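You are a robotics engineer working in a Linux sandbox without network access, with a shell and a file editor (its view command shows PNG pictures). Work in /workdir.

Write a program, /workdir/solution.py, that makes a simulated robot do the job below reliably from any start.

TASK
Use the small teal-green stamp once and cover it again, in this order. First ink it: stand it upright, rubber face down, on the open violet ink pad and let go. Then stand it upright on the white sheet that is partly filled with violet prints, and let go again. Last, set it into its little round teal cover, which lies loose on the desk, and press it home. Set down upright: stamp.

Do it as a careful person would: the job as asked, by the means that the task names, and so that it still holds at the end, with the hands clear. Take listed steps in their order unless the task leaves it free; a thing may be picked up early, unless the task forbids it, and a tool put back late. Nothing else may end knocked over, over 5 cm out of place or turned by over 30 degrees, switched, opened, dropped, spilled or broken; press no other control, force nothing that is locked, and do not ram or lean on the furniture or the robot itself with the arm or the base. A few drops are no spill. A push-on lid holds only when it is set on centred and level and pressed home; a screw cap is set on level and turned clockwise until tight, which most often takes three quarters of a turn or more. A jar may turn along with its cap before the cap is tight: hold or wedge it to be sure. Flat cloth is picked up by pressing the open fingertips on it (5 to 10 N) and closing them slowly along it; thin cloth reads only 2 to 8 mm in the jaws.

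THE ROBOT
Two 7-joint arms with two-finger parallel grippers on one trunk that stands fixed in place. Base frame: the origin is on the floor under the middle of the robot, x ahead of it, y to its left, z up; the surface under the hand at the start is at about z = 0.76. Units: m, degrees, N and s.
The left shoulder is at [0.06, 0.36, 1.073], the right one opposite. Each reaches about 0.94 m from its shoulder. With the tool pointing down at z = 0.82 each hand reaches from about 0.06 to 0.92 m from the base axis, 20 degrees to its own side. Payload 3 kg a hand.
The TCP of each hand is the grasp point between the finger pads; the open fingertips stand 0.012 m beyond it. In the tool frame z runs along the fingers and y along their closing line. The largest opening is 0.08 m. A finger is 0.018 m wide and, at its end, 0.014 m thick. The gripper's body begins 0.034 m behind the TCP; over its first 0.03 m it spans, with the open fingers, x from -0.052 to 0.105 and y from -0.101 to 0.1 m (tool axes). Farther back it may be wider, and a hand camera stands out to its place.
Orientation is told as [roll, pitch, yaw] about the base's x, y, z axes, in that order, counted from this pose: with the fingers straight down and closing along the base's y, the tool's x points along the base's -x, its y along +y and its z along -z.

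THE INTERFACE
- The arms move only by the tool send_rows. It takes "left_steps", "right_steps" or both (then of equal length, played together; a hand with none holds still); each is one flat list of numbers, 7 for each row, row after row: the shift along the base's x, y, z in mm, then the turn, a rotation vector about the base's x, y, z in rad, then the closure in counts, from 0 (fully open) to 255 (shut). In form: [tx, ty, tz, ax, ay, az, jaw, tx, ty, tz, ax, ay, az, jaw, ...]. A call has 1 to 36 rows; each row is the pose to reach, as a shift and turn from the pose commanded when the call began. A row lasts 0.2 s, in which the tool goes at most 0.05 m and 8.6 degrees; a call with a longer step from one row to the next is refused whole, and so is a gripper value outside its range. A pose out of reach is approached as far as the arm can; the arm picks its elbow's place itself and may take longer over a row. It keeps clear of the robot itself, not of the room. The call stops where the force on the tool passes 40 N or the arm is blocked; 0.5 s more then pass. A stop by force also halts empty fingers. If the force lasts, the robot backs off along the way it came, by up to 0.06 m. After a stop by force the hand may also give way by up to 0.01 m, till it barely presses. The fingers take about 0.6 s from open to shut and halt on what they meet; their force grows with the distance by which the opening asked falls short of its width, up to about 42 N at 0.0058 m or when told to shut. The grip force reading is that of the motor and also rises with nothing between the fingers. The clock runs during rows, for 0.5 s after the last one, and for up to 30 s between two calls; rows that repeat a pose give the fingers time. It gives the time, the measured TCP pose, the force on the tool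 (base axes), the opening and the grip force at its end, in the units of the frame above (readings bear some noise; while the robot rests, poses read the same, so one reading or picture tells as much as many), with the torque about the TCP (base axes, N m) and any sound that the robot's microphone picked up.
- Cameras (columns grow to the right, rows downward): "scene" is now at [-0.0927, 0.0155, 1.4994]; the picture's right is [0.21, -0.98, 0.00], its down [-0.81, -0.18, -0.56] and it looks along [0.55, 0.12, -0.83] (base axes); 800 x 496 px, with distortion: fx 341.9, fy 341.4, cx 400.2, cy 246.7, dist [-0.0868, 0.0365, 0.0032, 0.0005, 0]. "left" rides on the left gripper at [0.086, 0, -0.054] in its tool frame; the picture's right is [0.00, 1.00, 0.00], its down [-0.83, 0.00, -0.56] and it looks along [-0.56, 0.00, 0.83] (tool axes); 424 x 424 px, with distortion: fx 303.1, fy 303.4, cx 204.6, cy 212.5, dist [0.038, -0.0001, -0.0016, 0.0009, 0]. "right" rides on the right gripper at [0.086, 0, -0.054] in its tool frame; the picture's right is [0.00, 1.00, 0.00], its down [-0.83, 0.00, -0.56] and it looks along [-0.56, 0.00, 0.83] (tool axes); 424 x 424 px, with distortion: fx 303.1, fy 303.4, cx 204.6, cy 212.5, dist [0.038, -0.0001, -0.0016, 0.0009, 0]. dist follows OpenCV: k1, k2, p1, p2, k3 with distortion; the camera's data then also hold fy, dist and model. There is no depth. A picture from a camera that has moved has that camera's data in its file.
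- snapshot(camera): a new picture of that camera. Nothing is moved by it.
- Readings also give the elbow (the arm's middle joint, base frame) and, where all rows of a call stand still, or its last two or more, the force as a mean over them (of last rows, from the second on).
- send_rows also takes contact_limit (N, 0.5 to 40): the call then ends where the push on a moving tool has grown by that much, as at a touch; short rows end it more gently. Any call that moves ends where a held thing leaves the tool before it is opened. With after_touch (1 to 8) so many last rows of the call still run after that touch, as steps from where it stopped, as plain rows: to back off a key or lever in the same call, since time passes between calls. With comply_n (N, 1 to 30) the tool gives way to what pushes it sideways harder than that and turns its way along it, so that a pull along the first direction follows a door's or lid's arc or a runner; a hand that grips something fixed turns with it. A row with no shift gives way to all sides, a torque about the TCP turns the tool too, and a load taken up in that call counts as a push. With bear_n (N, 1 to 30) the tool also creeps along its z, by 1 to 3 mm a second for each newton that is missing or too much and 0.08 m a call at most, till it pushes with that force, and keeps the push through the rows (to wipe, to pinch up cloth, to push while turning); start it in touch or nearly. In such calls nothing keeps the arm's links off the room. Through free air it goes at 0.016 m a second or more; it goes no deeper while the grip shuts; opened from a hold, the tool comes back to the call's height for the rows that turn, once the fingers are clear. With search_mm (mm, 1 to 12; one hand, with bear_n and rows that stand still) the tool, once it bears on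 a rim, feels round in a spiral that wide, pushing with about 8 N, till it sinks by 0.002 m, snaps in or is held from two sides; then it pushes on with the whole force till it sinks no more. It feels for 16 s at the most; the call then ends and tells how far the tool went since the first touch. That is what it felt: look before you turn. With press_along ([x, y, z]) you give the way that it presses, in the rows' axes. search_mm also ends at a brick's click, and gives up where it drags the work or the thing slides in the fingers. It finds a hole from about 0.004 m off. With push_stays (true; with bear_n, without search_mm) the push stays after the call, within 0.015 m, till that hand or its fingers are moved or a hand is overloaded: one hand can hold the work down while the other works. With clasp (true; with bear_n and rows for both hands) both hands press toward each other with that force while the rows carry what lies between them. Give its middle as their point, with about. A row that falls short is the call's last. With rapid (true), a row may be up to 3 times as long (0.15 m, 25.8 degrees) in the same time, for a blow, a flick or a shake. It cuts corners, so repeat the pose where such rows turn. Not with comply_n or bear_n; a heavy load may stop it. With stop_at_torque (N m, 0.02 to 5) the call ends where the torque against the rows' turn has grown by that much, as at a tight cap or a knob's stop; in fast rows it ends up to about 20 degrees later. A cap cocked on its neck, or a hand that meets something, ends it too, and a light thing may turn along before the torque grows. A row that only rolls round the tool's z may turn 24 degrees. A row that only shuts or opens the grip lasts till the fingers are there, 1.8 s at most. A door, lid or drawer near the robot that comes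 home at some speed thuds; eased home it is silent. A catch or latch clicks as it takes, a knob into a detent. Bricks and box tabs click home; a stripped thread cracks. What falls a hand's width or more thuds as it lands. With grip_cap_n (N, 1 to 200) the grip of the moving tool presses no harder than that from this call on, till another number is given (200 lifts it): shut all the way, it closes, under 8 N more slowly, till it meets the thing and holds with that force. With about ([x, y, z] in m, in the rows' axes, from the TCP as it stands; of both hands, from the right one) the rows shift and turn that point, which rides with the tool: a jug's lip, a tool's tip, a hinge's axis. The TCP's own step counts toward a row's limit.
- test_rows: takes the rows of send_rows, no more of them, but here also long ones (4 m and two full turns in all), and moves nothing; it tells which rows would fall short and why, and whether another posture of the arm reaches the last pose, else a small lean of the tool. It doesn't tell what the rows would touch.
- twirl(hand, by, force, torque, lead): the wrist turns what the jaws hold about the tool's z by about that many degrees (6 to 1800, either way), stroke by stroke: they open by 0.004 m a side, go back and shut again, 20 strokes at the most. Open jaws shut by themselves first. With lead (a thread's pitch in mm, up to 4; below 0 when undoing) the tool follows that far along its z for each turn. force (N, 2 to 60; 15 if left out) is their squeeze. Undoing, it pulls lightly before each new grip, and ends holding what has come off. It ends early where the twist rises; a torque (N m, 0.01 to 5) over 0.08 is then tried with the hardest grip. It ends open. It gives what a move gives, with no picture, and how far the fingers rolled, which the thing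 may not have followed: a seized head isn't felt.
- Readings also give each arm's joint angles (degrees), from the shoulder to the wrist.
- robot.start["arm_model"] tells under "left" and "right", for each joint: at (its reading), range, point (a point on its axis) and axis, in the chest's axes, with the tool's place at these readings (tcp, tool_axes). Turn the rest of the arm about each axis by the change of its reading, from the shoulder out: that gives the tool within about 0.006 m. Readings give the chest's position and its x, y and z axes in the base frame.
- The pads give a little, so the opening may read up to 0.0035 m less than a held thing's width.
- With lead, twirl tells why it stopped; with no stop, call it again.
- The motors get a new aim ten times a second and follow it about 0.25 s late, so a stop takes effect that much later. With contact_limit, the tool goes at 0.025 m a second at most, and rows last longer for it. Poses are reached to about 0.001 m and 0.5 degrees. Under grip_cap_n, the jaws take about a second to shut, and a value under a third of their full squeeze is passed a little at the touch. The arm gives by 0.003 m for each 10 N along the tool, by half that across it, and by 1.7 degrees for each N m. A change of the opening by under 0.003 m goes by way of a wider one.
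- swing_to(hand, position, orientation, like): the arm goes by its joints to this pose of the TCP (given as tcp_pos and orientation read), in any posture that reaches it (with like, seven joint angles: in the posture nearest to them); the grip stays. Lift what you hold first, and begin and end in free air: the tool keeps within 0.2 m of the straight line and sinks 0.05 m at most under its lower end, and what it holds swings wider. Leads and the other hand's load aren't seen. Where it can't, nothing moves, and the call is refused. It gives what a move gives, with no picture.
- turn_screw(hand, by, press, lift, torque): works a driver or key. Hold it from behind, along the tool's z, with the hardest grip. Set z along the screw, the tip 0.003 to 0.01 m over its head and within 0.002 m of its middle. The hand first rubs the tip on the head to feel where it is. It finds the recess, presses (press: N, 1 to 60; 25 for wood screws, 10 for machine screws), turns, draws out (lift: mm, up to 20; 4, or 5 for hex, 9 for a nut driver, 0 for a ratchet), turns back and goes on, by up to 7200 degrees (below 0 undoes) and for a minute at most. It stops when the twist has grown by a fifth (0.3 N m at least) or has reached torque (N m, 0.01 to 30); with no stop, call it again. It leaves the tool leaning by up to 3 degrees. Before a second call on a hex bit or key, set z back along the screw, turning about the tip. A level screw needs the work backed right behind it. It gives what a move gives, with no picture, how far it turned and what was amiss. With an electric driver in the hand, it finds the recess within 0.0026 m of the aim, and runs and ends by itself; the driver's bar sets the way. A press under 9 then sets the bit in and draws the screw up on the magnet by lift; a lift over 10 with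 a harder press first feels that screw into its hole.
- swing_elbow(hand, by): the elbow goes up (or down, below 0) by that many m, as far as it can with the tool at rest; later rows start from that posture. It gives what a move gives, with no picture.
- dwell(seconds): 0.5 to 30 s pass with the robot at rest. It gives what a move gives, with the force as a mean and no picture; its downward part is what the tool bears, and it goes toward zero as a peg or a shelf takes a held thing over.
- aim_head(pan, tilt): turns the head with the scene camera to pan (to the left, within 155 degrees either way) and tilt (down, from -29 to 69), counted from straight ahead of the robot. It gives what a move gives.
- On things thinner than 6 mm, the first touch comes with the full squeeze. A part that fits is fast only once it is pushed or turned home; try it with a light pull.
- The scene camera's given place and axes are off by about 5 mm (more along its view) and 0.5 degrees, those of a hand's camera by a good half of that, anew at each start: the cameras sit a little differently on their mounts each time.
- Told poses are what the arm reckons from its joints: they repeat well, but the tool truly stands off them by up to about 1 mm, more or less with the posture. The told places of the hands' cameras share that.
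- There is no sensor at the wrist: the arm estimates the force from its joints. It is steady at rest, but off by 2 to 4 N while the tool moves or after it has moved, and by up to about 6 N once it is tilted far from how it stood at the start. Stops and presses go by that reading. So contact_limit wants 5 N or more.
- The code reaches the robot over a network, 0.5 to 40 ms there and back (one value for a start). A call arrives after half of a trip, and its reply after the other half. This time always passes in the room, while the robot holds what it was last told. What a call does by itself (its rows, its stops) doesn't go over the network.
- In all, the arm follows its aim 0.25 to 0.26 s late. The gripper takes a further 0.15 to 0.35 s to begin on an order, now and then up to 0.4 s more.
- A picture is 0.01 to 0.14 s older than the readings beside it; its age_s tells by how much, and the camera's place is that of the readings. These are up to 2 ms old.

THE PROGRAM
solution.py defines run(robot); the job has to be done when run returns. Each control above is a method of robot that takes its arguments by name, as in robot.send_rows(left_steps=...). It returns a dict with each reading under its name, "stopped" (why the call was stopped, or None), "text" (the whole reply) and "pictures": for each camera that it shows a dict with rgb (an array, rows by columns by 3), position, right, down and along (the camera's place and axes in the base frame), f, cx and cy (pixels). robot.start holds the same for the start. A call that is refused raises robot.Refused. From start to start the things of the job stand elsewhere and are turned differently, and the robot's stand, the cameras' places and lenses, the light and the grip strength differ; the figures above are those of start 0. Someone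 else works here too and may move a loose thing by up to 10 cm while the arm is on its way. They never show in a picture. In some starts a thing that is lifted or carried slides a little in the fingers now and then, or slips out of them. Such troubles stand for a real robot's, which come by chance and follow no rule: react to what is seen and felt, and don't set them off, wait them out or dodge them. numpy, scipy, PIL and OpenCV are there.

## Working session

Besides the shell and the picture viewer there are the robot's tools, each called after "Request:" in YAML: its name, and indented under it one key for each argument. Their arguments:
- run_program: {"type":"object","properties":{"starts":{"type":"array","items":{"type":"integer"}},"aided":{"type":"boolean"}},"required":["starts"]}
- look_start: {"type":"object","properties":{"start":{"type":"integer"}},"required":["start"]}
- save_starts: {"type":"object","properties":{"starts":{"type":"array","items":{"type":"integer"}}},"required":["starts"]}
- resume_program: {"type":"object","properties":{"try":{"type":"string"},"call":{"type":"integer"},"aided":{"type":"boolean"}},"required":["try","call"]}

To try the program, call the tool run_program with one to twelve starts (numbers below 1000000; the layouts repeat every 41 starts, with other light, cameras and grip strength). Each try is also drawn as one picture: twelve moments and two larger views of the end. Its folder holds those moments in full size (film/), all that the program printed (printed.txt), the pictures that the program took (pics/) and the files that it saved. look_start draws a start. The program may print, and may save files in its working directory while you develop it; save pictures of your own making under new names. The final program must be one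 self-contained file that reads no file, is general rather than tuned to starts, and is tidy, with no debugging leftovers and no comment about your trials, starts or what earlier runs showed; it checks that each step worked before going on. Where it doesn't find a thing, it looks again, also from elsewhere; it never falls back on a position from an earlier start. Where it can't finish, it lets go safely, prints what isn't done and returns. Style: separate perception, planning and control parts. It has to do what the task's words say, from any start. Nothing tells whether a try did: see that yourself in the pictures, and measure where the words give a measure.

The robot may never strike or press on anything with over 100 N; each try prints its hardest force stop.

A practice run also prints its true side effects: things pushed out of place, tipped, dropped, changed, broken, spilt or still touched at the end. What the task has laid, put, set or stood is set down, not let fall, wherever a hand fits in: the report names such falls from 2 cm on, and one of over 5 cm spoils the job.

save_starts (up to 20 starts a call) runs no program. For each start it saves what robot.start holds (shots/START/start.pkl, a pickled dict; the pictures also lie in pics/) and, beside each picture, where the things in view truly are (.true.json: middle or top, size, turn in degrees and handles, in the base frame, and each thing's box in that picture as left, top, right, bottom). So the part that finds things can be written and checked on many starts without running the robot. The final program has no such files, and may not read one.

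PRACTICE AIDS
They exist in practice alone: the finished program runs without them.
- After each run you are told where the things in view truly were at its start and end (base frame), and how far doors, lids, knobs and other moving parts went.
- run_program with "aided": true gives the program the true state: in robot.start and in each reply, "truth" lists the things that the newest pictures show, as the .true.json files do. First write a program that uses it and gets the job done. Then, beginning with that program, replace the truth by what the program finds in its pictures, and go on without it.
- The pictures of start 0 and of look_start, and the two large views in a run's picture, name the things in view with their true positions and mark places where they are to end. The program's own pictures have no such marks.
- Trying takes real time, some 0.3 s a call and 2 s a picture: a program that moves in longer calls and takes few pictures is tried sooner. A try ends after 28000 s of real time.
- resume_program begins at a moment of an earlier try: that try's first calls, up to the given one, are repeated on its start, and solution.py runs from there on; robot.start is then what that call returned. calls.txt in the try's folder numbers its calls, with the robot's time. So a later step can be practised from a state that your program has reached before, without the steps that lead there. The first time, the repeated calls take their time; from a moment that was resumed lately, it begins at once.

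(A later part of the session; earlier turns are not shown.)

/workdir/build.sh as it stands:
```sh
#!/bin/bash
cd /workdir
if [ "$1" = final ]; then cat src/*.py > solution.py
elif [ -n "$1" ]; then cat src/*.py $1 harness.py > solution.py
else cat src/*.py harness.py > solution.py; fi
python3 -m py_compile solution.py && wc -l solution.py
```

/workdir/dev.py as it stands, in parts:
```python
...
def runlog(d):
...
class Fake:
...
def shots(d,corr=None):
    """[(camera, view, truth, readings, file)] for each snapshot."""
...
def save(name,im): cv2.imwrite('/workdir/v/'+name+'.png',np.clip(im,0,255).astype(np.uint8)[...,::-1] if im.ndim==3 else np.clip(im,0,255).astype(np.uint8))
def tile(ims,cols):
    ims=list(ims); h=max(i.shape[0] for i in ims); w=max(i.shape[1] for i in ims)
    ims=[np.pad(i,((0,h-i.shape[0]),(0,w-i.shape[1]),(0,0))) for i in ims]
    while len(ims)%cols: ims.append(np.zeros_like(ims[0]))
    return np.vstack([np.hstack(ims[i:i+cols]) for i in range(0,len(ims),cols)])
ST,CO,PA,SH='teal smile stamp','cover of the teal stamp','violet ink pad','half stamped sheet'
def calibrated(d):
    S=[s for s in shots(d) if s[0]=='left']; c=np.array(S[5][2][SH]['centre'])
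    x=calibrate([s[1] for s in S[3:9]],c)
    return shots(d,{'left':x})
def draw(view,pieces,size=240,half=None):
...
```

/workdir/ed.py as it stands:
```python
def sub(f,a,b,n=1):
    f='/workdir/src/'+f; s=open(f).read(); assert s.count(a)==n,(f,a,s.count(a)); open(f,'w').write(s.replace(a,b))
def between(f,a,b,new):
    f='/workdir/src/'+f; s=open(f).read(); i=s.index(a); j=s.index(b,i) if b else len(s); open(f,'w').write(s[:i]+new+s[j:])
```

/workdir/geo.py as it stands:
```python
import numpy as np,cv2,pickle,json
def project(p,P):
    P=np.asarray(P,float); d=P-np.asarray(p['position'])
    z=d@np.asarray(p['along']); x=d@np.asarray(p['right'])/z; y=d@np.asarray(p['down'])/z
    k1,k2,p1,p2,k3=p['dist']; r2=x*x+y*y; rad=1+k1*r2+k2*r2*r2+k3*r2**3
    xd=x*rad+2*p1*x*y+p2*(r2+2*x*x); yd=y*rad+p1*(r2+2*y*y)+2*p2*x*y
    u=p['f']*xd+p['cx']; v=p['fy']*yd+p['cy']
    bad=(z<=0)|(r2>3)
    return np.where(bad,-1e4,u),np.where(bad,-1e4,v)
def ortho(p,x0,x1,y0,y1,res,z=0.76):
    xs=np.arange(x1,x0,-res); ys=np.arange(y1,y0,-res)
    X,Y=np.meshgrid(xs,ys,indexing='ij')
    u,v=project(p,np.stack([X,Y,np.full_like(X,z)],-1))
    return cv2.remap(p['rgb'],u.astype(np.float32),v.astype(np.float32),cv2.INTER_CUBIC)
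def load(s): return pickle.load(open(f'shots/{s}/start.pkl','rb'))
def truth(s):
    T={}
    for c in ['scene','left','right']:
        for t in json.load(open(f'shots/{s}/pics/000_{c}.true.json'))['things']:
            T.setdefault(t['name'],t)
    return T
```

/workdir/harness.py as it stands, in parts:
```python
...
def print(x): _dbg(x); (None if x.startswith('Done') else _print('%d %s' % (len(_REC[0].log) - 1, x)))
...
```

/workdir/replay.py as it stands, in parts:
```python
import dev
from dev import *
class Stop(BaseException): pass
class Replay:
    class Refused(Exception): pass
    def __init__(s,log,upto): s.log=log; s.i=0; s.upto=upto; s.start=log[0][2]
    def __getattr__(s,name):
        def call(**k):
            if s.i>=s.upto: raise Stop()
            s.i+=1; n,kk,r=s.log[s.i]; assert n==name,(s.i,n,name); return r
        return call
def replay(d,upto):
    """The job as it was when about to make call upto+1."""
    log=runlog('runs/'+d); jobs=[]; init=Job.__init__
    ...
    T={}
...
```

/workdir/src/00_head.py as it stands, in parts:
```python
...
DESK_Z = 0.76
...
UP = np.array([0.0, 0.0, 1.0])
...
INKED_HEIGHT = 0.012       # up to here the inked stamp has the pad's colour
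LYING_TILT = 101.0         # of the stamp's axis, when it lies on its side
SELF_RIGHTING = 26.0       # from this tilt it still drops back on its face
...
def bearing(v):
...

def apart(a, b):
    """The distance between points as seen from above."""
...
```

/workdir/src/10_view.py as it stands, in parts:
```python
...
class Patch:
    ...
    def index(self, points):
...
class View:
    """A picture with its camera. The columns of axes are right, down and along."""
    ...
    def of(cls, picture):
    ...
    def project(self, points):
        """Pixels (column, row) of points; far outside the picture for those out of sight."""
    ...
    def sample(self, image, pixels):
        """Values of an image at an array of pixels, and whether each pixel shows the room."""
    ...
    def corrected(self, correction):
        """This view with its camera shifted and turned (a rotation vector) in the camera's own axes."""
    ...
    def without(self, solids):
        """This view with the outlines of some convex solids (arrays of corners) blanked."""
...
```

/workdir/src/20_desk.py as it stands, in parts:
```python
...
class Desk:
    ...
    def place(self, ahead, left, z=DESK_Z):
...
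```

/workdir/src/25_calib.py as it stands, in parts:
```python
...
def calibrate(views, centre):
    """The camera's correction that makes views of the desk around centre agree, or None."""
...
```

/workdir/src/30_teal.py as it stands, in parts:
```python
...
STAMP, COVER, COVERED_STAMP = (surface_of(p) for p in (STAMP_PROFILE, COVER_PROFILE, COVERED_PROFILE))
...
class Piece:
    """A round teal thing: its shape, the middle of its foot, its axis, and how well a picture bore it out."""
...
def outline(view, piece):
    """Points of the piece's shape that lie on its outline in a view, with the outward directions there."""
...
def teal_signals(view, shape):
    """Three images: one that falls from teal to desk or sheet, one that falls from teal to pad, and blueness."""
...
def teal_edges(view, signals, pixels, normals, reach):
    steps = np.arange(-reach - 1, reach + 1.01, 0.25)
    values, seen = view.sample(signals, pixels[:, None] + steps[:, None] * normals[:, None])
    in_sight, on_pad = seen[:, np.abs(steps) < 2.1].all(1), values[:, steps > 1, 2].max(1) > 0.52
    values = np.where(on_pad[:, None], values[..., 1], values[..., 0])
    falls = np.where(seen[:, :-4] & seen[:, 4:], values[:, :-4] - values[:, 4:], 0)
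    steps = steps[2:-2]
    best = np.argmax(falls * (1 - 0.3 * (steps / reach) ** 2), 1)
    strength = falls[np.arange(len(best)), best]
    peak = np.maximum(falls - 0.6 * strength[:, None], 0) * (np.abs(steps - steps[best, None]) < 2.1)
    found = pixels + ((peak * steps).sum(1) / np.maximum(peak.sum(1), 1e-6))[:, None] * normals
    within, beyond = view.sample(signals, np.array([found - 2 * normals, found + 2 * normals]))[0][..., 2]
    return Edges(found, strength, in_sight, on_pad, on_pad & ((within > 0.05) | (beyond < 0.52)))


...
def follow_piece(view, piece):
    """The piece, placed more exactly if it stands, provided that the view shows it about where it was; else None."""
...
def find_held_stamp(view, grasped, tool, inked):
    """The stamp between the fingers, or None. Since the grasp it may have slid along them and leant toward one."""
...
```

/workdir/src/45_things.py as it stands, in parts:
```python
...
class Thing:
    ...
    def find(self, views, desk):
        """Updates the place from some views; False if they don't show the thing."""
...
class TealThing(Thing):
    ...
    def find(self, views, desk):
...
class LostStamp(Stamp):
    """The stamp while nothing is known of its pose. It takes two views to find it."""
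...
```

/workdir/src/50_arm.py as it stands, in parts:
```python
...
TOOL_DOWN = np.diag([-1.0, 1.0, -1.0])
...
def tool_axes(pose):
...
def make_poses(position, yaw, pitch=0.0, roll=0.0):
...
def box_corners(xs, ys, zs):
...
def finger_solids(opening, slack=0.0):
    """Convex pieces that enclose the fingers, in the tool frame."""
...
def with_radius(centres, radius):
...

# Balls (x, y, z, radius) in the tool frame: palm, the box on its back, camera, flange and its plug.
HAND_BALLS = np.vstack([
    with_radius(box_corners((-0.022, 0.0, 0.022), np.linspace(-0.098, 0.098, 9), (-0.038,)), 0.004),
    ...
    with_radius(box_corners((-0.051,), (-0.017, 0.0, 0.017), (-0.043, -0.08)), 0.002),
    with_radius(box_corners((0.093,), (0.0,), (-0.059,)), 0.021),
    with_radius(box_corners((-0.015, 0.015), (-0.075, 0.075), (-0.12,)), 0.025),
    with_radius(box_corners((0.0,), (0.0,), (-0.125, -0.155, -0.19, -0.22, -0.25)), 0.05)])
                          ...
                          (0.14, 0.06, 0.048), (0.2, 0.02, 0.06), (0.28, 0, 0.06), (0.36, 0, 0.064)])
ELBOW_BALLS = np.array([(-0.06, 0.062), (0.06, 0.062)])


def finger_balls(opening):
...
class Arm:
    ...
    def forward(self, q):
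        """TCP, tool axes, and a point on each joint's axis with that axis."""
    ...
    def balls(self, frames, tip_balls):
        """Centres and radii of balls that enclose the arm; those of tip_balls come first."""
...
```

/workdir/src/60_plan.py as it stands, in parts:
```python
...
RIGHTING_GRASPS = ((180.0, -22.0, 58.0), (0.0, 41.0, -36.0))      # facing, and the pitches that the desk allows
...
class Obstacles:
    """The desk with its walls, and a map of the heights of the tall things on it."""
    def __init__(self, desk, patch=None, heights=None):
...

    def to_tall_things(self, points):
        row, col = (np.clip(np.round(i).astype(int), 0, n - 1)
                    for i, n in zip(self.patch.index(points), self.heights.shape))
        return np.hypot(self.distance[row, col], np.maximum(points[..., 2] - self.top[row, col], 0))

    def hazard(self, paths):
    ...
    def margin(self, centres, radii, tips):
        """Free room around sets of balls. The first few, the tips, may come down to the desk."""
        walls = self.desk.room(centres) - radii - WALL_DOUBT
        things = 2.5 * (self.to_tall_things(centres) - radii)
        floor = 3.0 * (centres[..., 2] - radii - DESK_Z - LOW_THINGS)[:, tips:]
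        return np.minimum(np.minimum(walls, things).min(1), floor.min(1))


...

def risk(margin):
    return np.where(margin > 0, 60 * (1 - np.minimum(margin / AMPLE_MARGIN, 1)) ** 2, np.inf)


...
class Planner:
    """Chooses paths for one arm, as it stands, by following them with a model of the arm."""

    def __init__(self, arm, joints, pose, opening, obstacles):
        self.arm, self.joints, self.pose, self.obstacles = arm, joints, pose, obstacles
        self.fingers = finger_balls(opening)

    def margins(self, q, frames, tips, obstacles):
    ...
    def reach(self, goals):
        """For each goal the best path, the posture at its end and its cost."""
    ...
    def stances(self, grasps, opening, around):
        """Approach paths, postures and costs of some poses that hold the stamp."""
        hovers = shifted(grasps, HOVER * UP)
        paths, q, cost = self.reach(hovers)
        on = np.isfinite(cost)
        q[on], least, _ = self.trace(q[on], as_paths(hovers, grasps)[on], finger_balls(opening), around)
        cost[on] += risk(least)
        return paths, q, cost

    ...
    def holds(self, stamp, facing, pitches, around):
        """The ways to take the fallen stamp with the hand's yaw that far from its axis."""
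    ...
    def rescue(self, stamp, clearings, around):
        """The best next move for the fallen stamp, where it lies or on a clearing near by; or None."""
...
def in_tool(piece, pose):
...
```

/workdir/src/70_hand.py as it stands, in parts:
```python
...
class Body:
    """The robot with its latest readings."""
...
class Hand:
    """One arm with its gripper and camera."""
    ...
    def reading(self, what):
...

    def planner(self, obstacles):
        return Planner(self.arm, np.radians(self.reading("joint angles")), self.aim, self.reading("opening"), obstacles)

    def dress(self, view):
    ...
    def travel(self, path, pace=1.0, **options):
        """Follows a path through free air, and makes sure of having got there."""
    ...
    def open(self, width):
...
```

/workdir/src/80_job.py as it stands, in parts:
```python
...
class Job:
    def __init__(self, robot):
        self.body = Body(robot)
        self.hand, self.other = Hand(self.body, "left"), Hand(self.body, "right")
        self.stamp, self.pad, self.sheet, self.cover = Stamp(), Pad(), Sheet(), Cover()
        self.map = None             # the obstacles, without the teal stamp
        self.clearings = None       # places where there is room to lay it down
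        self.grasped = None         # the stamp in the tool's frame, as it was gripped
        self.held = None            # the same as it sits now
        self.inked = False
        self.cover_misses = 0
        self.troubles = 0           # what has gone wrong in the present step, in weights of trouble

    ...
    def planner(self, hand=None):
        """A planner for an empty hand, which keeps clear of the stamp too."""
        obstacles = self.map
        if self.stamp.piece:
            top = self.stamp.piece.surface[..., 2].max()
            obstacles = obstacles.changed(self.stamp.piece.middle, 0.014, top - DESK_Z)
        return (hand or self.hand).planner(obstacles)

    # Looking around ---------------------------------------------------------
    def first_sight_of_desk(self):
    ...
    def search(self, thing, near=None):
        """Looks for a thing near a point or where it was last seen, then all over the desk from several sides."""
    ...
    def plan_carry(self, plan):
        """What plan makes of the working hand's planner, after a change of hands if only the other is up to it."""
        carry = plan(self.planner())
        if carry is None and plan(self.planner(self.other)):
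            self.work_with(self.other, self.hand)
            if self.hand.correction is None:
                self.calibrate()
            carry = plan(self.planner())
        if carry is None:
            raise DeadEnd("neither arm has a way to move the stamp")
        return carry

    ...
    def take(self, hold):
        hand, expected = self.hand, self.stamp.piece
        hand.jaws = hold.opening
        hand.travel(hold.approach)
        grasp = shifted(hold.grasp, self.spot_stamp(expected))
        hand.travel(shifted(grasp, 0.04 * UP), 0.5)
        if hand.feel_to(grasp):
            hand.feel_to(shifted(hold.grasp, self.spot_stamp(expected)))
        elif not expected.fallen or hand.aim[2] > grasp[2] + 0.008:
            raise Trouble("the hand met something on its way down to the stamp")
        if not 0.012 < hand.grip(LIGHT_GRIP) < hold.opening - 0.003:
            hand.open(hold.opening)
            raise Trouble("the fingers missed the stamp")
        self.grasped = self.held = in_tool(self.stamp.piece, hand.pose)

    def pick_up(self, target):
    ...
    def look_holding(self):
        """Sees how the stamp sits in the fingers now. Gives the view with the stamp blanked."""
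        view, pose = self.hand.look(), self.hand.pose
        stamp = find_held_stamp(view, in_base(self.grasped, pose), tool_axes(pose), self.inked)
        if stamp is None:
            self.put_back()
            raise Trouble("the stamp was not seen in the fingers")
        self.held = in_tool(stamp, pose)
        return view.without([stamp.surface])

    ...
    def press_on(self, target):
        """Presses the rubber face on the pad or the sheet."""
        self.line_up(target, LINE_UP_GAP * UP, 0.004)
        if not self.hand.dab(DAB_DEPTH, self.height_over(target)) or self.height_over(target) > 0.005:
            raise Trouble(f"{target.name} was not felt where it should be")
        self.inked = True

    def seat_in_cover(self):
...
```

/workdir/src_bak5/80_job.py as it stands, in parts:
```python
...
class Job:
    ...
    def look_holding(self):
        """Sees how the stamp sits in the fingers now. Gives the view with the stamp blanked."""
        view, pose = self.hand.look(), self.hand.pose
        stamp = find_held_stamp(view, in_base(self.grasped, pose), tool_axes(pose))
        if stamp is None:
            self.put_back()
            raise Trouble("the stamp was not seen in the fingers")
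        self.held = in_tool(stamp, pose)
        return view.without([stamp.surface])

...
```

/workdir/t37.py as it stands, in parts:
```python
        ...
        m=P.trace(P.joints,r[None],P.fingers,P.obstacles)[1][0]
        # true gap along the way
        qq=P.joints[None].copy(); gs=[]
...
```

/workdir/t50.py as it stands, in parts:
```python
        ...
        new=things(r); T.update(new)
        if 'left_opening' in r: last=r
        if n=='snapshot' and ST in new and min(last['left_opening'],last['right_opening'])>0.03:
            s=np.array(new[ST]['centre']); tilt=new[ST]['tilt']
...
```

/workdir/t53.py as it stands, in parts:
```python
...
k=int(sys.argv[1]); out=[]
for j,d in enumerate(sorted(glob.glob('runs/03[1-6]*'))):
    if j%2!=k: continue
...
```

View /workdir/v/a.png

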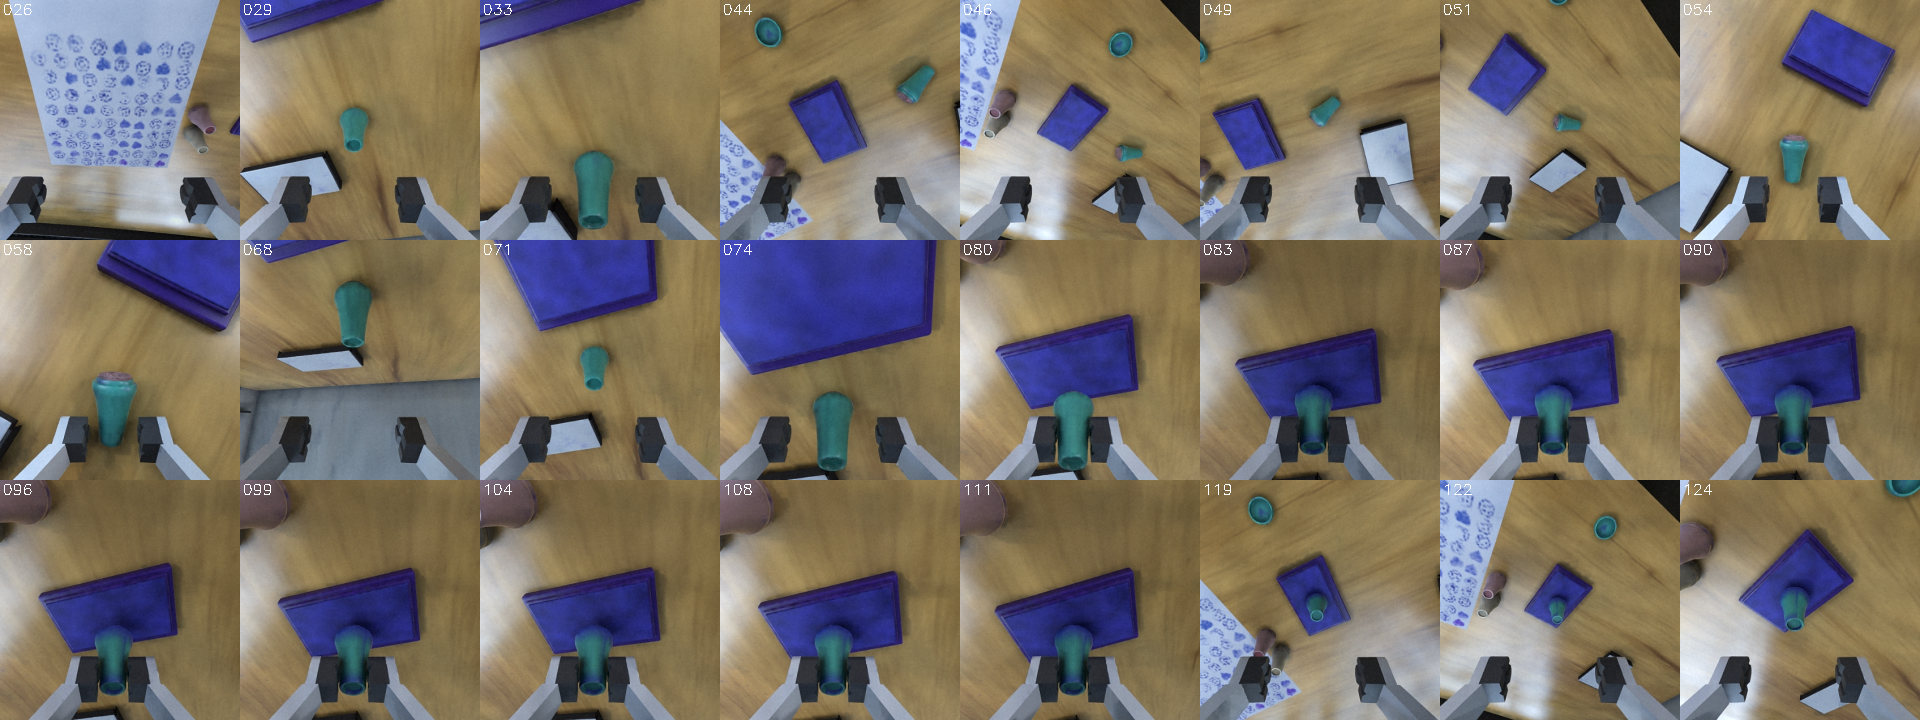

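```bash
cd /workdir && cat > mk3.py <<'EOF'
from dev import *
log=runlog('runs/038_start111'); body=Body(Fake(log[0][2])); h=Hand(body,'left')
S=[s for s in shots('runs/038_start111') if s[0]=='left']; corr=calibrate([s[1] for s in S[3:9]],np.array(S[5][2][SH]['centre']))
out=[]
for n in ('080','083','087','090','096','099','104','108','111'):
    p=json.load(open(f'runs/037_start111/pics/{n}_left.json')); p['rgb']=cv2.imread(f'runs/037_start111/pics/{n}_left.png')[...,::-1].copy()
    v=View.of(p); tool=v.axes@h.camera_axes.T; tcp=v.position-tool@h.camera_place
    y,pi,r=Rotation.from_matrix(tool@TOOL_DOWN).as_euler('ZYX',degrees=True)
    v=v.corrected(corr).without([tcp+c@tool.T for c in finger_solids(0.016)])
    out.append(('111',n,vars(v),make_poses(tcp,y,pi,r),None,True))
pickle.dump(out,open('held3.pkl','wb'))
EOF
python3 mk3.py; cat > t54.py <<'EOF'
from dev import *
import dev
D=pickle.load(open('held3.pkl','rb')); U=sum([pickle.load(open('held2_%d.pkl'%k,'rb')) for k in (0,1)],[])
def prof(v,s):
    pts,n=outline(v,s); sg=teal_signals(v,STAMP); e=teal_edges(v,sg,v.project(s.foot+pts@s.frame),n,3)
    k=e.in_sight&e.on_pad&(pts[:,2]<INKED_HEIGHT)
    if k.sum()<5: return None
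    w=v.sample(sg,np.array([e.pixels+d*n for d in (-8,-5,-3.5,-2,2,4)]))[0][...,2]
    return np.r_[np.median(w[:,k],1),np.median(e.strength[k])/np.percentile(e.strength,75)]
ims=[]
for name,i,v,pose,centre,inked in D:
    v=View(**v); tool=tool_axes(pose); g=Piece(STAMP,pose[:3]-0.03*UP,UP)
    fs=[find_held_stamp(v,g,tool,k) for k in (True,False)]
    print(i,'tcp z %.1f'%(1000*(pose[2]-DESK_Z)),pose[4].round(),[None if f is None else (round(float(1000*(f.foot[2]-DESK_Z)),1),round(float(f.support),2)) for f in fs],prof(v,fs[1]))
    ims.append(draw(v,[f for f in fs if f],210))
save('a',tile(ims,9))
R=[prof(View(**{**v,'rgb':v['rgb'].astype(np.float32)}),Piece(STAMP,c-0.02005*UP,UP)) for _,_,v,_,c,_ in U]
print(np.percentile([r for r in R if r is not None],[0,5,50,95,100],axis=0))
EOF
python3 t54.py
```

```text
080 tcp z 58.4 -0.0 [(29.1, 0.74), (28.4, 0.84)] [0.013 0.036 0.054 0.091 0.814 0.906 1.189]
083 tcp z 50.7 -0.0 [(13.6, 1.0), (19.7, 0.64)] [0.331 0.432 0.482 0.56  0.851 0.899 1.067]
087 tcp z 50.9 -0.0 [(13.8, 1.0), (19.7, 0.56)] [0.308 0.41  0.473 0.534 0.809 0.896 1.19 ]
090 tcp z 53.3 -0.0 [(16.1, 1.0), (16.1, 0.54)] [0.644 0.75  0.831 0.833 0.907 0.96  0.116]
096 tcp z 58.6 -0.0 [(21.7, 1.0), (21.6, 0.56)] [0.64  0.737 0.808 0.837 0.906 0.931 0.154]
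099 tcp z 53.8 -0.0 [(16.9, 1.0), (22.8, 0.56)] [0.283 0.391 0.442 0.502 0.772 0.869 1.255]
104 tcp z 57.1 0.0 [(20.3, 1.0), (20.2, 0.56)] [0.603 0.697 0.762 0.812 0.893 0.905 0.204]
108 tcp z 50.5 0.0 [(13.6, 1.0), (21.7, 0.55)] [0.218 0.327 0.382 0.414 0.663 0.764 1.647]
111 tcp z 51.5 0.0 [(14.8, 0.93), (21.8, 0.56)] [0.206 0.308 0.366 0.421 0.685 0.785 1.124]
[[-0.149 -0.14  -0.11  -0.048  0.253  0.513  0.116]
 [-0.116 -0.083 -0.056  0.004  0.515  0.604  0.555]
 [-0.003  0.016  0.038  0.096  0.699  0.814  0.899]
 [ 0.111  0.133  0.13   0.195  0.875  1.012  1.069]
 [ 0.516  0.676  0.763  0.86   1.101  1.083  1.199]]
```

View /workdir/v/a.png

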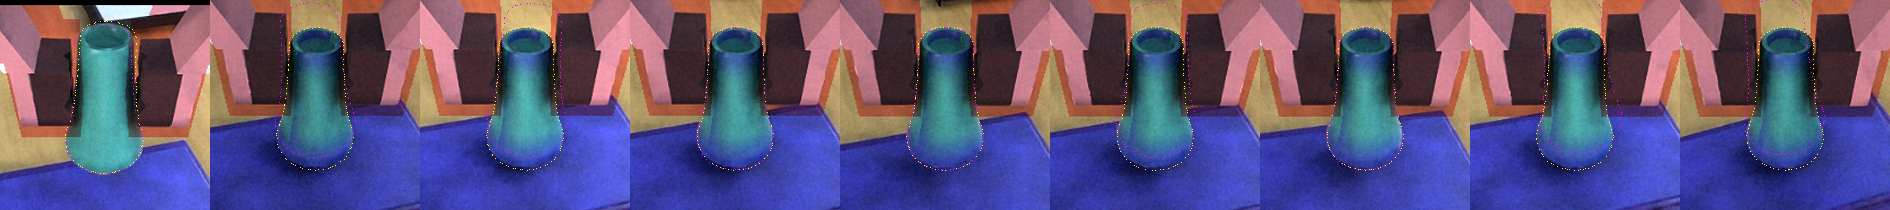

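```bash
cd /workdir && cp src_bak5/30_teal.py src/30_teal.py && python3 - <<'EOF'
from ed import *
sub('80_job.py','''tool_axes(pose), self.inked)''','''tool_axes(pose))''')
sub('80_job.py','''        self.inked = False
''','')
sub('80_job.py','''        self.inked = True
''','')
sub('30_teal.py','(within > 0.05)','(within > STAIN_BLUENESS)')
sub('00_head.py','''LYING_TILT =''','''STAIN_BLUENESS = 0.28
LYING_TILT =''')
EOF
cat > mk4.py <<'EOF'
from dev import *
import sys,re
k=int(sys.argv[1]); out=[]
for j,d in enumerate(sorted(glob.glob('runs/03[1-6]*'))):
    if j%2!=k: continue
    try: S=calibrated(d)
    except Exception: continue
    for c,v,T,r,f in S[9:]:
        if c!='left' or ST not in T or PA not in T or r['left_opening']<0.03 or T[ST]['tilt']>3: continue
        s=np.array(T[ST]['centre'])
        if apart(s,np.array(T[PA]['centre']))>0.03 or s[2]<0.788: continue
        out.append((d[5:],f[-12:-9],vars(replace(v,rgb=v.rgb.astype(np.uint8))),s))
pickle.dump(out,open('onpad_%d.pkl'%k,'wb')); print(len(out))
EOF
(python3 mk4.py 0 & python3 mk4.py 1; wait)
cat > t55.py <<'EOF'
from dev import *
import dev,sys
P=sum([pickle.load(open('onpad_%d.pkl'%k,'rb')) for k in (0,1)],[])
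U=sum([pickle.load(open('held2_%d.pkl'%k,'rb')) for k in (0,1)],[]); I=pickle.load(open('held3.pkl','rb'))
mk=lambda v:View(**{**v,'rgb':v['rgb'].astype(np.float32)})
for th in map(float,sys.argv[1:]):
    dev.STAIN_BLUENESS=th; rng=np.random.default_rng(0); R=[]
    for n,i,v,c in P:
        s=follow_piece(mk(v),Piece(STAMP,c-0.02005*UP+np.r_[rng.normal(0,0.0015,2),0],UP))
        R.append([np.nan]*2 if s is None else [1000*apart(s.middle,c),s.support])
    R=np.array(R); o='th %.2f standing none %d/%d err %s sup %s\n'%(th,np.isnan(R[:,0]).sum(),len(R),np.nanpercentile(R[:,0],[50,90,99,100]),np.nanpercentile(R[:,1],[0,2,10,50]))
    R=[]
    for n,i,v,pose,c,_ in U+I:
        s=find_held_stamp(mk(v),Piece(STAMP,pose[:3]-0.03*UP,UP),tool_axes(pose))
        R.append([np.nan]*2 if s is None else [1000*(s.middle-c)[2] if c is not None else 1000*(pose[2]-s.foot[2]),s.support])
    R=np.array(R); a=R[:len(U)]
    print(o+'   held none %d dz %s sup %s\n   inked depth %s'%(np.isnan(a[:,0]).sum(),np.nanpercentile(a[:,0],[0,2,50,98,100]),np.nanpercentile(a[:,1],[0,2,10,50]),R[len(U):,0].round(1)))
EOF
(python3 t55.py 0.05 0.22 & python3 t55.py 0.16 0.28; wait)
```

```text
102
114
Still running in the background as job /tmp/bash_jobs.1000/2ea44686f289 (pid 11820).
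```

```bash
cat /tmp/bash_jobs.1000/2ea44686f289/stdout /tmp/bash_jobs.1000/2ea44686f289/stderr; cd /workdir && cat > t56.py <<'EOF'
from replay import *
log=runlog('runs/038_start107'); n=[i for i,(a,k,r) in enumerate(log) if a=='snapshot'][8]
job,T=replay('038_start107',n); h=job.hand
def vw(n):
    p=json.load(open(f'runs/037_start107/pics/{n}_left.json')); p['rgb']=cv2.imread(f'runs/037_start107/pics/{n}_left.png')[...,::-1].copy()
    v=View.of(p); tool=v.axes@h.camera_axes.T; tcp=v.position-tool@h.camera_place
    y,pi,r=Rotation.from_matrix(tool@TOOL_DOWN).as_euler('ZYX',degrees=True)
    return v.corrected(h.correction).without([tcp+c@tool.T for c in finger_solids(0.04)]),make_poses(tcp,y,pi,r)
lost=LostStamp(job.cover); print(lost.find([vw('109')[0],vw('112')[0]],job.desk)); s=lost.piece
print(s.foot,s.axis,s.tilt,bearing(s.axis))
for k in ('101','104','114','126','129'): print(k,vw(k)[1])
job.stamp.piece=s; M=job.map
r,c=np.round(M.patch.index(np.array([0.65,-0.01,0]))).astype(int); print((1000*M.heights[r-9:r+12,c-7:c+7]).round().astype(int)); print(M.patch.place(r-9,c-7))
pl=job.planner()
for facing,pitch,_ in RIGHTING_GRASPS:
    for hold in pl.holds(s,facing,[pitch],M):
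        cen,rad=pl.arm.balls(pl.arm.forward(hold.joints[None]),finger_balls(hold.opening)); cen=cen[0]
        pk=np.array([0.638,-0.015]); d=np.hypot(np.maximum(np.linalg.norm(cen[:,:2]-pk,axis=1)-0.008,0),np.maximum(cen[:,2]-0.8015,0))-rad
        m=M.to_tall_things(cen)-rad
        print(facing,hold.grasp,round(hold.cost),'true gap',(1000*d.min()).round(1),d.argmin(),'map gap',(1000*m.min()).round(1),m.argmin())
pickle.dump(vars(s),open('s107.pkl','wb'))
EOF
python3 t56.py
```

```text
102
114
th 0.05 standing none 0/216 err [0.972 1.948 3.043 3.715] sup [0.632 0.723 0.869 0.976]
   held none 2 dz [-2.39  -1.364 -0.079  1.541  2.67 ] sup [0.579 0.722 0.854 1.   ]
   inked depth [29.3 37.1 37.1 37.2 36.9 36.9 36.8 36.9 36.6]
th 0.22 standing none 0/216 err [0.961 1.886 2.945 3.717] sup [0.662 0.743 0.861 0.963]
   held none 0 dz [-2.398 -1.418 -0.058  1.525  2.638] sup [0.694 0.738 0.87  1.   ]
   inked depth [29.9 37.1 37.1 37.2 36.9 36.9 36.9 36.9 36.6]
th 0.16 standing none 0/216 err [0.954 1.962 3.034 3.833] sup [0.63  0.708 0.872 0.965]
   held none 0 dz [-2.39  -1.413 -0.064  1.526  2.64 ] sup [0.694 0.72  0.872 1.   ]
   inked depth [30.  37.1 37.1 37.2 36.9 36.9 36.9 36.9 36.6]
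th 0.28 standing none 0/216 err [0.96  1.943 2.986 3.713] sup [0.621 0.722 0.859 0.949]
   held none 0 dz [-2.45  -1.424 -0.058  1.511  5.67 ] sup [0.694 0.726 0.87  1.   ]
   inked depth [29.9 37.1 37.1 37.2 36.9 36.9 36.9 36.9 36.6]
True
[0.579 0.053 0.774] [ 0.702 -0.687 -0.191] 101.0 -44.3756747722179
101 [  0.602   0.029   0.831 134.245 -21.876   0.071]
104 [  0.603   0.029   0.776 134.353 -22.179  -0.108]
114 [  0.605   0.028   0.832 -43.915  41.005   0.101]
126 [  0.601   0.029   0.831 134.949 -21.824  -0.403]
129 [  0.602   0.029   0.776 134.315 -22.146   0.005]
[[ 0  0  0  0  0  0  0  0  0  0  0  0  0  0]
 [ 0  0  0  0  0  0  0  0  0  0  0  0  0  0]
 [ 0  0  0  0  0  0  0  0  0  0  0  0  0  0]
 [ 0  0  0  0 40  0  0  0  0  0  0  0  0  0]
 [ 0  0  0 40 45 45 40 40  0  0  0  0  0  0]
 [ 0  0 40 45 45 45 45 40 40  0  0  0  0  0]
 [ 0  0 40 45 45 45 45 40 40  0  0  0  0  0]
 [ 0  0  0 40 45 45 45 40  0  0  0  0  0  0]
 [ 0  0  0  0 40 45 45 45  0  0  0  0  0  0]
 [ 0  0  0  0 35 35 45  0  0  0  0  0  0  0]
 [ 0  0  0  0  0 35  0 30 45  0  0  0  0  0]
 [ 0  0  0  0  0  0 30 45 45 50 50  0  0  0]
 [ 0  0  0  0  0  0 45 45 50 50 50 50  0  0]
 [ 0  0  0  0  0 45 45 50 50 50 50  0  0  0]
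 [ 0  0  0  0  0 45 45 45 50 45 45 30  0  0]
 [ 0  0  0  0  0 45 45 45 45 45 30  0  0  0]
 [ 0  0  0  0  0  0 45 45 45 45  0  0  0  0]
 [ 0  0  0  0  0  0  0 45 45  0  0  0  0  0]
 [ 0  0  0  0  0  0  0  0  0  0  0  0  0  0]
 [ 0  0  0  0  0  0  0  0  0  0  0  0  0  0]
 [ 0  0  0  0  0  0  0  0  0  0  0  0  0  0]]
[ 0.614 -0.037  0.76 ]
180.0 [   0.602    0.03     0.776 -224.376  -22.       0.   ] 79 true gap 11.4 26 map gap 8.1 41
```

```bash
cd /workdir && sed -i 's/^STAIN_BLUENESS = 0.28/STAIN_BLUENESS = 0.22      # teal that is bluer than this has ink on it/' src/00_head.py && python3 - <<'EOF'
import glob,re
for f in sorted(glob.glob('runs/02[5-9]*/debug.txt')+glob.glob('runs/03*/debug.txt')):
    L=open(f).read().split('\n'); ev=[]; plan=None
    for l in L:
        m=re.search(r'plan_carry (\w+) pitch (-?\d+)>(-?\d+) yaw (-?\d+)',l)
        if m: plan=m; ev.append('%s>%s@%s'%(m[2],m[3],m[4]))
        if re.search('met something|fingers missed|not where it was',l): ev.append('FAIL:'+l.split(': ')[1][4:16])
    if any(e.startswith('FAIL') and i>1 for i,e in enumerate(ev)): print(f[5:-10],' '.join(ev))
EOF
```

```text
Traceback (most recent call last):
  File "<stdin>", line 7, in <module>
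IndexError: list index out of range
```

```bash
cd /workdir && python3 - <<'EOF'
import glob,re
for f in sorted(glob.glob('runs/02[5-9]*/debug.txt')+glob.glob('runs/03*/debug.txt')):
    L=open(f).read().split('\n'); ev=[]; plan=None
    for l in L:
        m=re.search(r'plan_carry (\w+) pitch (-?\d+)>(-?\d+) yaw (-?\d+)',l)
        if m: plan=m; ev.append('%s>%s@%s'%(m[2],m[3],m[4]))
        m=re.search('met something|fingers missed|not where it was',l)
        if m: ev.append('FAIL:'+m[0][:9])
    if any(e.startswith('FAIL') and i>1 for i,e in enumerate(ev)): print(f[5:-10],' '.join(ev)[:200])
EOF
```

```text
025_start2 0>0@-15 FAIL:not where 0>0@75 0>0@75 0>0@75 FAIL:not where -1>-1@-105 -22>58@-13 0>0@-15
027_start24 0>0@-60 0>0@-60 0>0@-60 1>1@29 FAIL:not where 1>1@28 FAIL:not where 1>7@30 FAIL:not where 1>1@27 FAIL:not where 1>1@28 FAIL:not where 1>1@28 FAIL:not where 1>12@29 FAIL:not where 1>7@30 FAIL:not where
028_start3 0>0@135 0>0@135 41>-36@128 FAIL:fingers m
029_start24 0>0@-60 0>0@45 FAIL:not where 0>0@45 0>0@45 0>0@45 0>0@30 0>0@30
030_start41 0>0@15 0>0@15 FAIL:not where 0>0@89 -22>58@21 0>0@-30 0>0@-30 0>0@-30
030_start47 0>0@-15 0>0@-15 FAIL:not where 41>-36@37 0>0@30 0>0@30 0>0@30 -22>58@-141 0>0@-135
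031_start24 0>0@-30 0>0@-30 -22>57@59 -22>58@36 0>0@-105 0>0@-105 0>0@30 FAIL:not where 0>0@30
031_start38 0>0@-15 0>0@-15 0>0@-15 0>0@-30 FAIL:not where -22>58@-177 FAIL:fingers m -22>58@-121 0>0@-105
031_start41 0>0@15 FAIL:not where 0>0@45 -22>58@-53 -22>58@-52 -22>58@-52 41>-36@127 41>-36@128 FAIL:met somet 41>-36@127 41>-36@128 41>-36@127 41>-36@127
031_start52 -25>-25@75 0>0@15 0>0@15 0>0@0 0>0@15 FAIL:not where 0>0@30 -18>-18@30 -18>-18@15
032_start10 0>0@60 0>0@60 0>0@30 0>0@45 FAIL:not where -22>12@-39 18>18@-2 -22>58@-24 0>0@-105 -25>-25@-75
032_start24 0>0@30 0>0@30 0>0@30 0>0@45 FAIL:not where 0>0@-60 FAIL:not where 0>0@15
032_start3 0>0@135 FAIL:not where 44>44@-15 44>44@-15 FAIL:not where 0>0@15 0>0@15 0>0@15
```

```bash
cd /workdir && python3 - <<'EOF'
from ed import *
sub('60_plan.py','''    def to_tall_things(self, points):
''','''    def to_tall_things(self, points, spread=0.0):
        """Distance from the tall things, taken as that much wider."""
''')
sub('60_plan.py','''        return np.hypot(self.distance[row, col], np.maximum(points[..., 2] - self.top[row, col], 0))
''','''        return np.hypot(*np.maximum([self.distance[row, col] - spread, points[..., 2] - self.top[row, col]], 0))
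''')
sub('60_plan.py','''        things = 2.5 * (self.to_tall_things(centres) - radii)
''','''        things = 2.5 * (self.to_tall_things(centres, BALL_GAP * (np.arange(len(radii)) >= tips)) - radii)
''')
sub('50_arm.py','''# Balls (x, y, z, radius) in the tool frame: palm, the box on its back, camera, flange and its plug.
''','''# Balls (x, y, z, radius) in the tool frame: palm, the box on its back, camera and its line of sight, flange and plug.
''')
sub('50_arm.py','''    with_radius(box_corners((0.093,), (0.0,), (-0.059,)), 0.021),
''','''    [(0.093, 0.0, -0.059, 0.021), (0.047, 0.0, -0.030, 0.004)],
''')
sub('50_arm.py','''ELBOW_BALLS = np.array([(-0.06, 0.062), (0.06, 0.062)])
''','''ELBOW_BALLS = np.array([(-0.06, 0.062), (0.06, 0.062)])
BALL_GAP = 0.008            # thin things count as this much wider, so that none fits in between the balls
''')
sub('60_plan.py','''    def __init__(self, arm, joints, pose, opening, obstacles):
        self.arm, self.joints, self.pose, self.obstacles = arm, joints, pose, obstacles
        self.fingers = finger_balls(opening)
''','''    def __init__(self, arm, joints, pose, opening, obstacles, failed_grasps):
        self.arm, self.joints, self.pose, self.obstacles = arm, joints, pose, obstacles
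        self.fingers, self.failed_grasps = finger_balls(opening), failed_grasps
''')
sub('60_plan.py','''        paths, q, cost = self.reach(hovers)
        on = np.isfinite(cost)
''','''        paths, q, cost = self.reach(hovers)
        for failed in self.failed_grasps:
            cost[much_alike(grasps, failed)] = np.inf
        on = np.isfinite(cost)
''')
sub('60_plan.py','''def risk(margin):
''','''def much_alike(poses, pose):
    """Which poses are within a finger's width and about 20 degrees of a given one."""
    return (apart(poses, pose) < 0.015) & ((tool_axes(poses) * tool_axes(pose)).sum((1, 2)) > 2.88)


def risk(margin):
''')
sub('70_hand.py','''    def planner(self, obstacles):
        return Planner(self.arm, np.radians(self.reading("joint angles")), self.aim, self.reading("opening"), obstacles)
''','''    def planner(self, obstacles, failed_grasps=()):
        joints = np.radians(self.reading("joint angles"))
        return Planner(self.arm, joints, self.aim, self.reading("opening"), obstacles, failed_grasps)
''')
sub('80_job.py','''        return (hand or self.hand).planner(obstacles)
''','''        return (hand or self.hand).planner(obstacles, self.failed_grasps)
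''')
sub('80_job.py','''        self.cover_misses = 0
''','''        self.failed_grasps = []     # those begun since the last one that worked
        self.cover_misses = 0
''')
sub('80_job.py','''        if carry is None:
            raise DeadEnd''','''        if carry is None:
            self.failed_grasps.clear()
            raise DeadEnd''')
sub('80_job.py','''        hand.jaws = hold.opening
        hand.travel(hold.approach)
''','''        self.failed_grasps.append(hold.grasp)
        hand.jaws = hold.opening
        hand.travel(hold.approach)
''')
sub('80_job.py','''        self.grasped = self.held = in_tool(self.stamp.piece, hand.pose)
''','''        self.failed_grasps.clear()
        self.grasped = self.held = in_tool(self.stamp.piece, hand.pose)
''')
EOF
./build.sh; awk 'length>120{print FILENAME":"FNR": "length}' src/*.py; cat >> t56.py <<'EOF'
import time; t=time.time()
c=pl.rescue(s,job.clearings,M); print(c and (c.hold.grasp,c.transfer[-1],c.goal,c.cost),time.time()-t)
EOF
python3 t56.py | tail -3; head -30 t4.py; echo ------; head -40 t45.py
```

```text
2009 solution.py
 [ 0  0  0  0  0  0  0  0  0  0  0  0  0  0]]
[ 0.614 -0.037  0.76 ]
(array([  0.592,   0.041,   0.776, 105.624,  18.   ,   0.   ]), array([  0.594,   0.037,   0.798, -61.046,  18.   ,   0.   ]), array([0.609, 0.029, 0.76 ]), np.float64(127.76830931896663)) 2.561830997467041
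from dev import *
import time,sys
def setup(s,hand='left'):
    d=load(s); T=truth(s)
    t,n,f,w=true_desk(T); desk=Desk(t,n,f,w)
    ob=Obstacles(desk)
    m=np.array(T['half stamped sheet']['centre'])
    for a,l in ((0.015,0.126),(0.048,0.132)): ob=ob.changed(m+a*heading(t)+l*heading(t+90),0.016,0.045)
    arm=Arm(d['arm_model'][hand],d['chest position'],d['chest axes'])
    o=d[hand+'_orientation']
    return d,T,desk,ob,arm,np.radians(d[hand+'_joint angles']),np.array([*d[hand+'_tcp_pos'],o[2],o[1],o[0]])
def go(P,path,tips=None):
    q,least,_=P.trace(P.joints,path[None],P.fingers,P.obstacles)
    P.joints,P.pose=q[0],path[-1]; return least[0]
np.set_printoptions(precision=3,suppress=True,linewidth=200)
if __name__=='__main__':
  for s in map(int,sys.argv[1:]):
    d,T,desk,ob,arm,q,pose=setup(s)
    foot=lambda n:np.array([*T[n]['centre'][:2],T[n].get('foot_top_z',[.76,.76])[1 if 'pad' in n else 0]])
    st=foot('teal smile stamp')
    P=Planner(arm,q,pose,0.08,ob.changed(st,0.014,0.04)); t0=time.time(); out=''
    for k in range(5):
        r=P.route_to_view(desk.place(desk.near+0.25,desk.wall-0.18-0.11*k),0.42)
        out+=' none' if r is None else ' (%d %d %d)'%(r[-1,3],r[-1,4],1000*go(P,r))
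    print(s,out,'%.1fs'%(time.time()-t0),end=' ')
    for n in ('violet ink pad','half stamped sheet','cover of the teal stamp'):
        t0=time.time(); P.obstacles=ob.changed(st,0.014,st[2]-.72)
        c=P.carry(st,foot(n),ob)
        if c is None: print('| NONE',end=' '); continue
        m=go(P,c.hold.approach); P.obstacles=ob; P.fingers=finger_balls(0.02); m2=go(P,np.vstack([P.pose[None],c.transfer,shifted(c.transfer[-1],0.03*UP)[None]])); P.fingers=finger_balls(0.05)
------
from t4 import *
import dev
rng=np.random.default_rng(int(sys.argv[1])); res=[]
for s in map(int,sys.argv[2:]):
    d,T,desk,ob,arm,q,pose=setup(s); _,_,_,_,rarm,rq,rpose=setup(s,'right')
    foot=lambda n:np.array([*T[n]['centre'][:2],.772 if n==PA else .76])
    P=Planner(arm,q,pose,0.05,ob); go(P,P.route_to_rest(-0.14)); go(P,P.route_to_view(desk.place(desk.near+0.25,desk.wall-0.5),0.42)); q0,p0=P.joints,P.pose
    R=Planner(rarm,rq,rpose,0.05,ob); go(R,R.route_to_rest(0.14)); out=''
    sheet=foot(SH)-0.075*heading(desk.turn+15)
    for k in range(8):
        n=(ST,CO)[k%2]; m=foot(n)+(0.04+0.06*rng.random())*heading(rng.random()*360)
        if not desk.holds(m,0.025) or ob.to_tall_things(m)<0.025: continue
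        a,b=(m,foot(PA)) if n==ST else (sheet,m)
        P.joints,P.pose=q0,p0; P.obstacles=ob; r=P.route_to_view(a,0.26,32,60)
        if r is not None: go(P,r)
        P.obstacles=R.obstacles=ob.changed(a,0.014,0.04)
        c=P.carry(a,b,ob) or R.carry(a,b,ob); h='ok'
        if not c:
            h='N'
            for p in (55,-32,-40):
                if P.carrying(a,b,p,ob) or R.carrying(a,b,p,ob): h=str(p); break
            out+=' | %s %s(r%.2f w%.3f t%.3f)'%(n[:5],h,min(apart(m,arm.shoulder),apart(m,rarm.shoulder)),desk.room(m),ob.to_tall_things(m))
        res.append(h)
    if out: print(s,out,flush=True)
print({k:res.count(k) for k in set(res)})
```

```bash
cd /workdir && python3 - <<'EOF'
from ed import *
sub('60_plan.py','opening, obstacles, failed_grasps):','opening, obstacles, failed_grasps=()):')
EOF
cat > res.py <<'EOF'


# ---- practice only: go on from a resumed moment ----
import pickle as _pk
_FROM = '/workdir/runs/038_start107'
_run0 = run
def run(robot):
    now = robot.start; saved = _pk.load(open(_FROM + '/log.pkl', 'rb'))[0][2]
    for c, p in saved['pictures'].items(): p['rgb'] = cv2.imread(f'{_FROM}/pics/000_{c}.png')[..., ::-1].copy()
    robot.start = saved; init = Job.__init__
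    def begin(self, r):
        init(self, r); self.map = Obstacles(self.first_sight_of_desk()); self.body.readings = now
        for h in (self.hand, self.other): h.aim = h.pose
    Job.__init__ = begin
    _run0(robot)
EOF
./build.sh res.py; (timeout 560 python3 t4.py $(seq 0 2 40) > o1.txt & timeout 560 python3 t4.py $(seq 1 2 40) > o2.txt; wait); cat o1.txt o2.txt | wc -l; grep -c NONE o1.txt o2.txt; grep NONE o1.txt o2.txt | cut -c1-260
```

```text
2024 solution.py
41
o1.txt:1
o2.txt:0
o1.txt:26  (-7 12 40) (-16 12 40) (-24 12 40) (-31 12 40) (-37 0 40) 0.3s | p0 y-75>-75 z0.82 m40 40 c13 0.5s | p0 y-75>-75 z0.82 m40 40 c8 0.6s | NONE 
```

Request:
resume_program:
  try: "037_start107"
  call: 69
  aided: true

```text
start 107: the program ran to its end; ended at 403 s after 138 calls; force stops 0; side effects: none; picture: runs/039_start107/film.png
truly, at the start (base frame, m): teal smile stamp middle [0.807, 0.259, 0.78], turned -81.0 degrees; violet ink pad middle [0.691, 0.101, 0.766], turned 129.0 degrees; half stamped sheet middle [0.623, -0.141, 0.76], its own corners [[0.463, -0.055, 0.76], [0.489, -0.264, 0.76], [0.784, -0.227, 0.76], [0.758, -0.019, 0.761]], 100% lying open; cover of the teal stamp middle [0.571, 0.26, 0.763], turned 50.0 degrees; lid of the violet ink pad middle [0.7, 0.25, 0.766], turned -90.0 degrees; pink wink stamp middle [0.638, -0.015, 0.782], turned -50.0 degrees; cream heart stamp middle [0.671, -0.009, 0.782], turned -100.0 degrees; cover of the pink stamp middle [0.638, -0.015, 0.763], turned -50.0 degrees; cover of the cream stamp middle [0.671, -0.009, 0.763], turned -100.0 degrees
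truly, at the end (base frame, m): teal smile stamp middle [0.571, 0.26, 0.782], turned 38.0 degrees; violet ink pad middle [0.692, 0.1, 0.766], turned 129.0 degrees; half stamped sheet middle [0.624, -0.142, 0.76], its own corners [[0.464, -0.056, 0.76], [0.49, -0.264, 0.76], [0.785, -0.227, 0.76], [0.759, -0.019, 0.761]], 100% lying open; cover of the teal stamp middle [0.571, 0.26, 0.763], turned 50.0 degrees; lid of the red ink pad middle [0.54, -0.68, 0.77], turned -86.0 degrees; red ink pad middle [0.54, -0.678, 0.766], turned -86.0 degrees; lid of the violet ink pad middle [0.7, 0.25, 0.766], turned -90.0 degrees
37 Trying to ink the stamp: the left arm was stopped in row 18 (left hand): the held thing left the tool; the commanded pose is now the measured one.
59 Trying to ink the stamp: the left arm was stopped in row 11 (left hand): the held thing left the tool; the commanded pose is now the measured one.
138 calls, pictures 41, cpu 27
```

```bash
cd /workdir && grep -n "plan_carry\|lost\|Trying\|Done" runs/039_start107/debug.txt | cut -c1-150
```

```text
6:   23 find lost False
7:   25 find lost True [577.2  50.  774.2] tilt 101 level 0 err [-0.9 -2.4 -0.5] true tilt 101
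8:   27 find lost False
9:   29 find lost True [577.5  52.6 774.2] tilt 101 level 0 err [-0.8  0.  -0.5] true tilt 101
10:Done: look over the desk.
11:   29 plan_carry left pitch 0>0 yaw 15>-151 z 0.796 cost 96
15:Trying to ink the stamp: the left arm was stopped in row 18 (left hand): the held thing left the tool; the commanded pose is now the measured one.
16:   43 find lost False
17:   45 find lost True [565.9  31.1 774.2] tilt 101 level 0 err [-0.3  0.   0.5] true tilt 101
18:   47 find lost False
19:   49 find lost True [565.6  30.6 774.2] tilt 101 level 0 err [-0.4 -0.2  0.5] true tilt 101
20:   49 plan_carry left pitch 0>0 yaw 26>-153 z 0.796 cost 131
24:Trying to ink the stamp: the left arm was stopped in row 11 (left hand): the held thing left the tool; the commanded pose is now the measured one.
25:   65 find lost False
26:   67 find lost True [581.9  25.8 772.9] tilt 90 level 0 err [1.3 0.8 2.6] true tilt 101
27:   67 plan_carry left pitch 41>-36 yaw -129>-39 z 0.800 cost 160
31:   82 plan_carry left pitch 0>0 yaw -30>-15 z 0.818 cost 9
39:Done: ink the stamp.
40:   99 plan_carry left pitch 0>0 yaw -15>-15 z 0.818 cost 11
48:Done: stamp the sheet.
49:  117 plan_carry left pitch 0>0 yaw -15>-15 z 0.818 cost 14
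60:Done: cover the stamp.
```

```bash
cd /workdir && ./build.sh
```

```text
2009 solution.py
```

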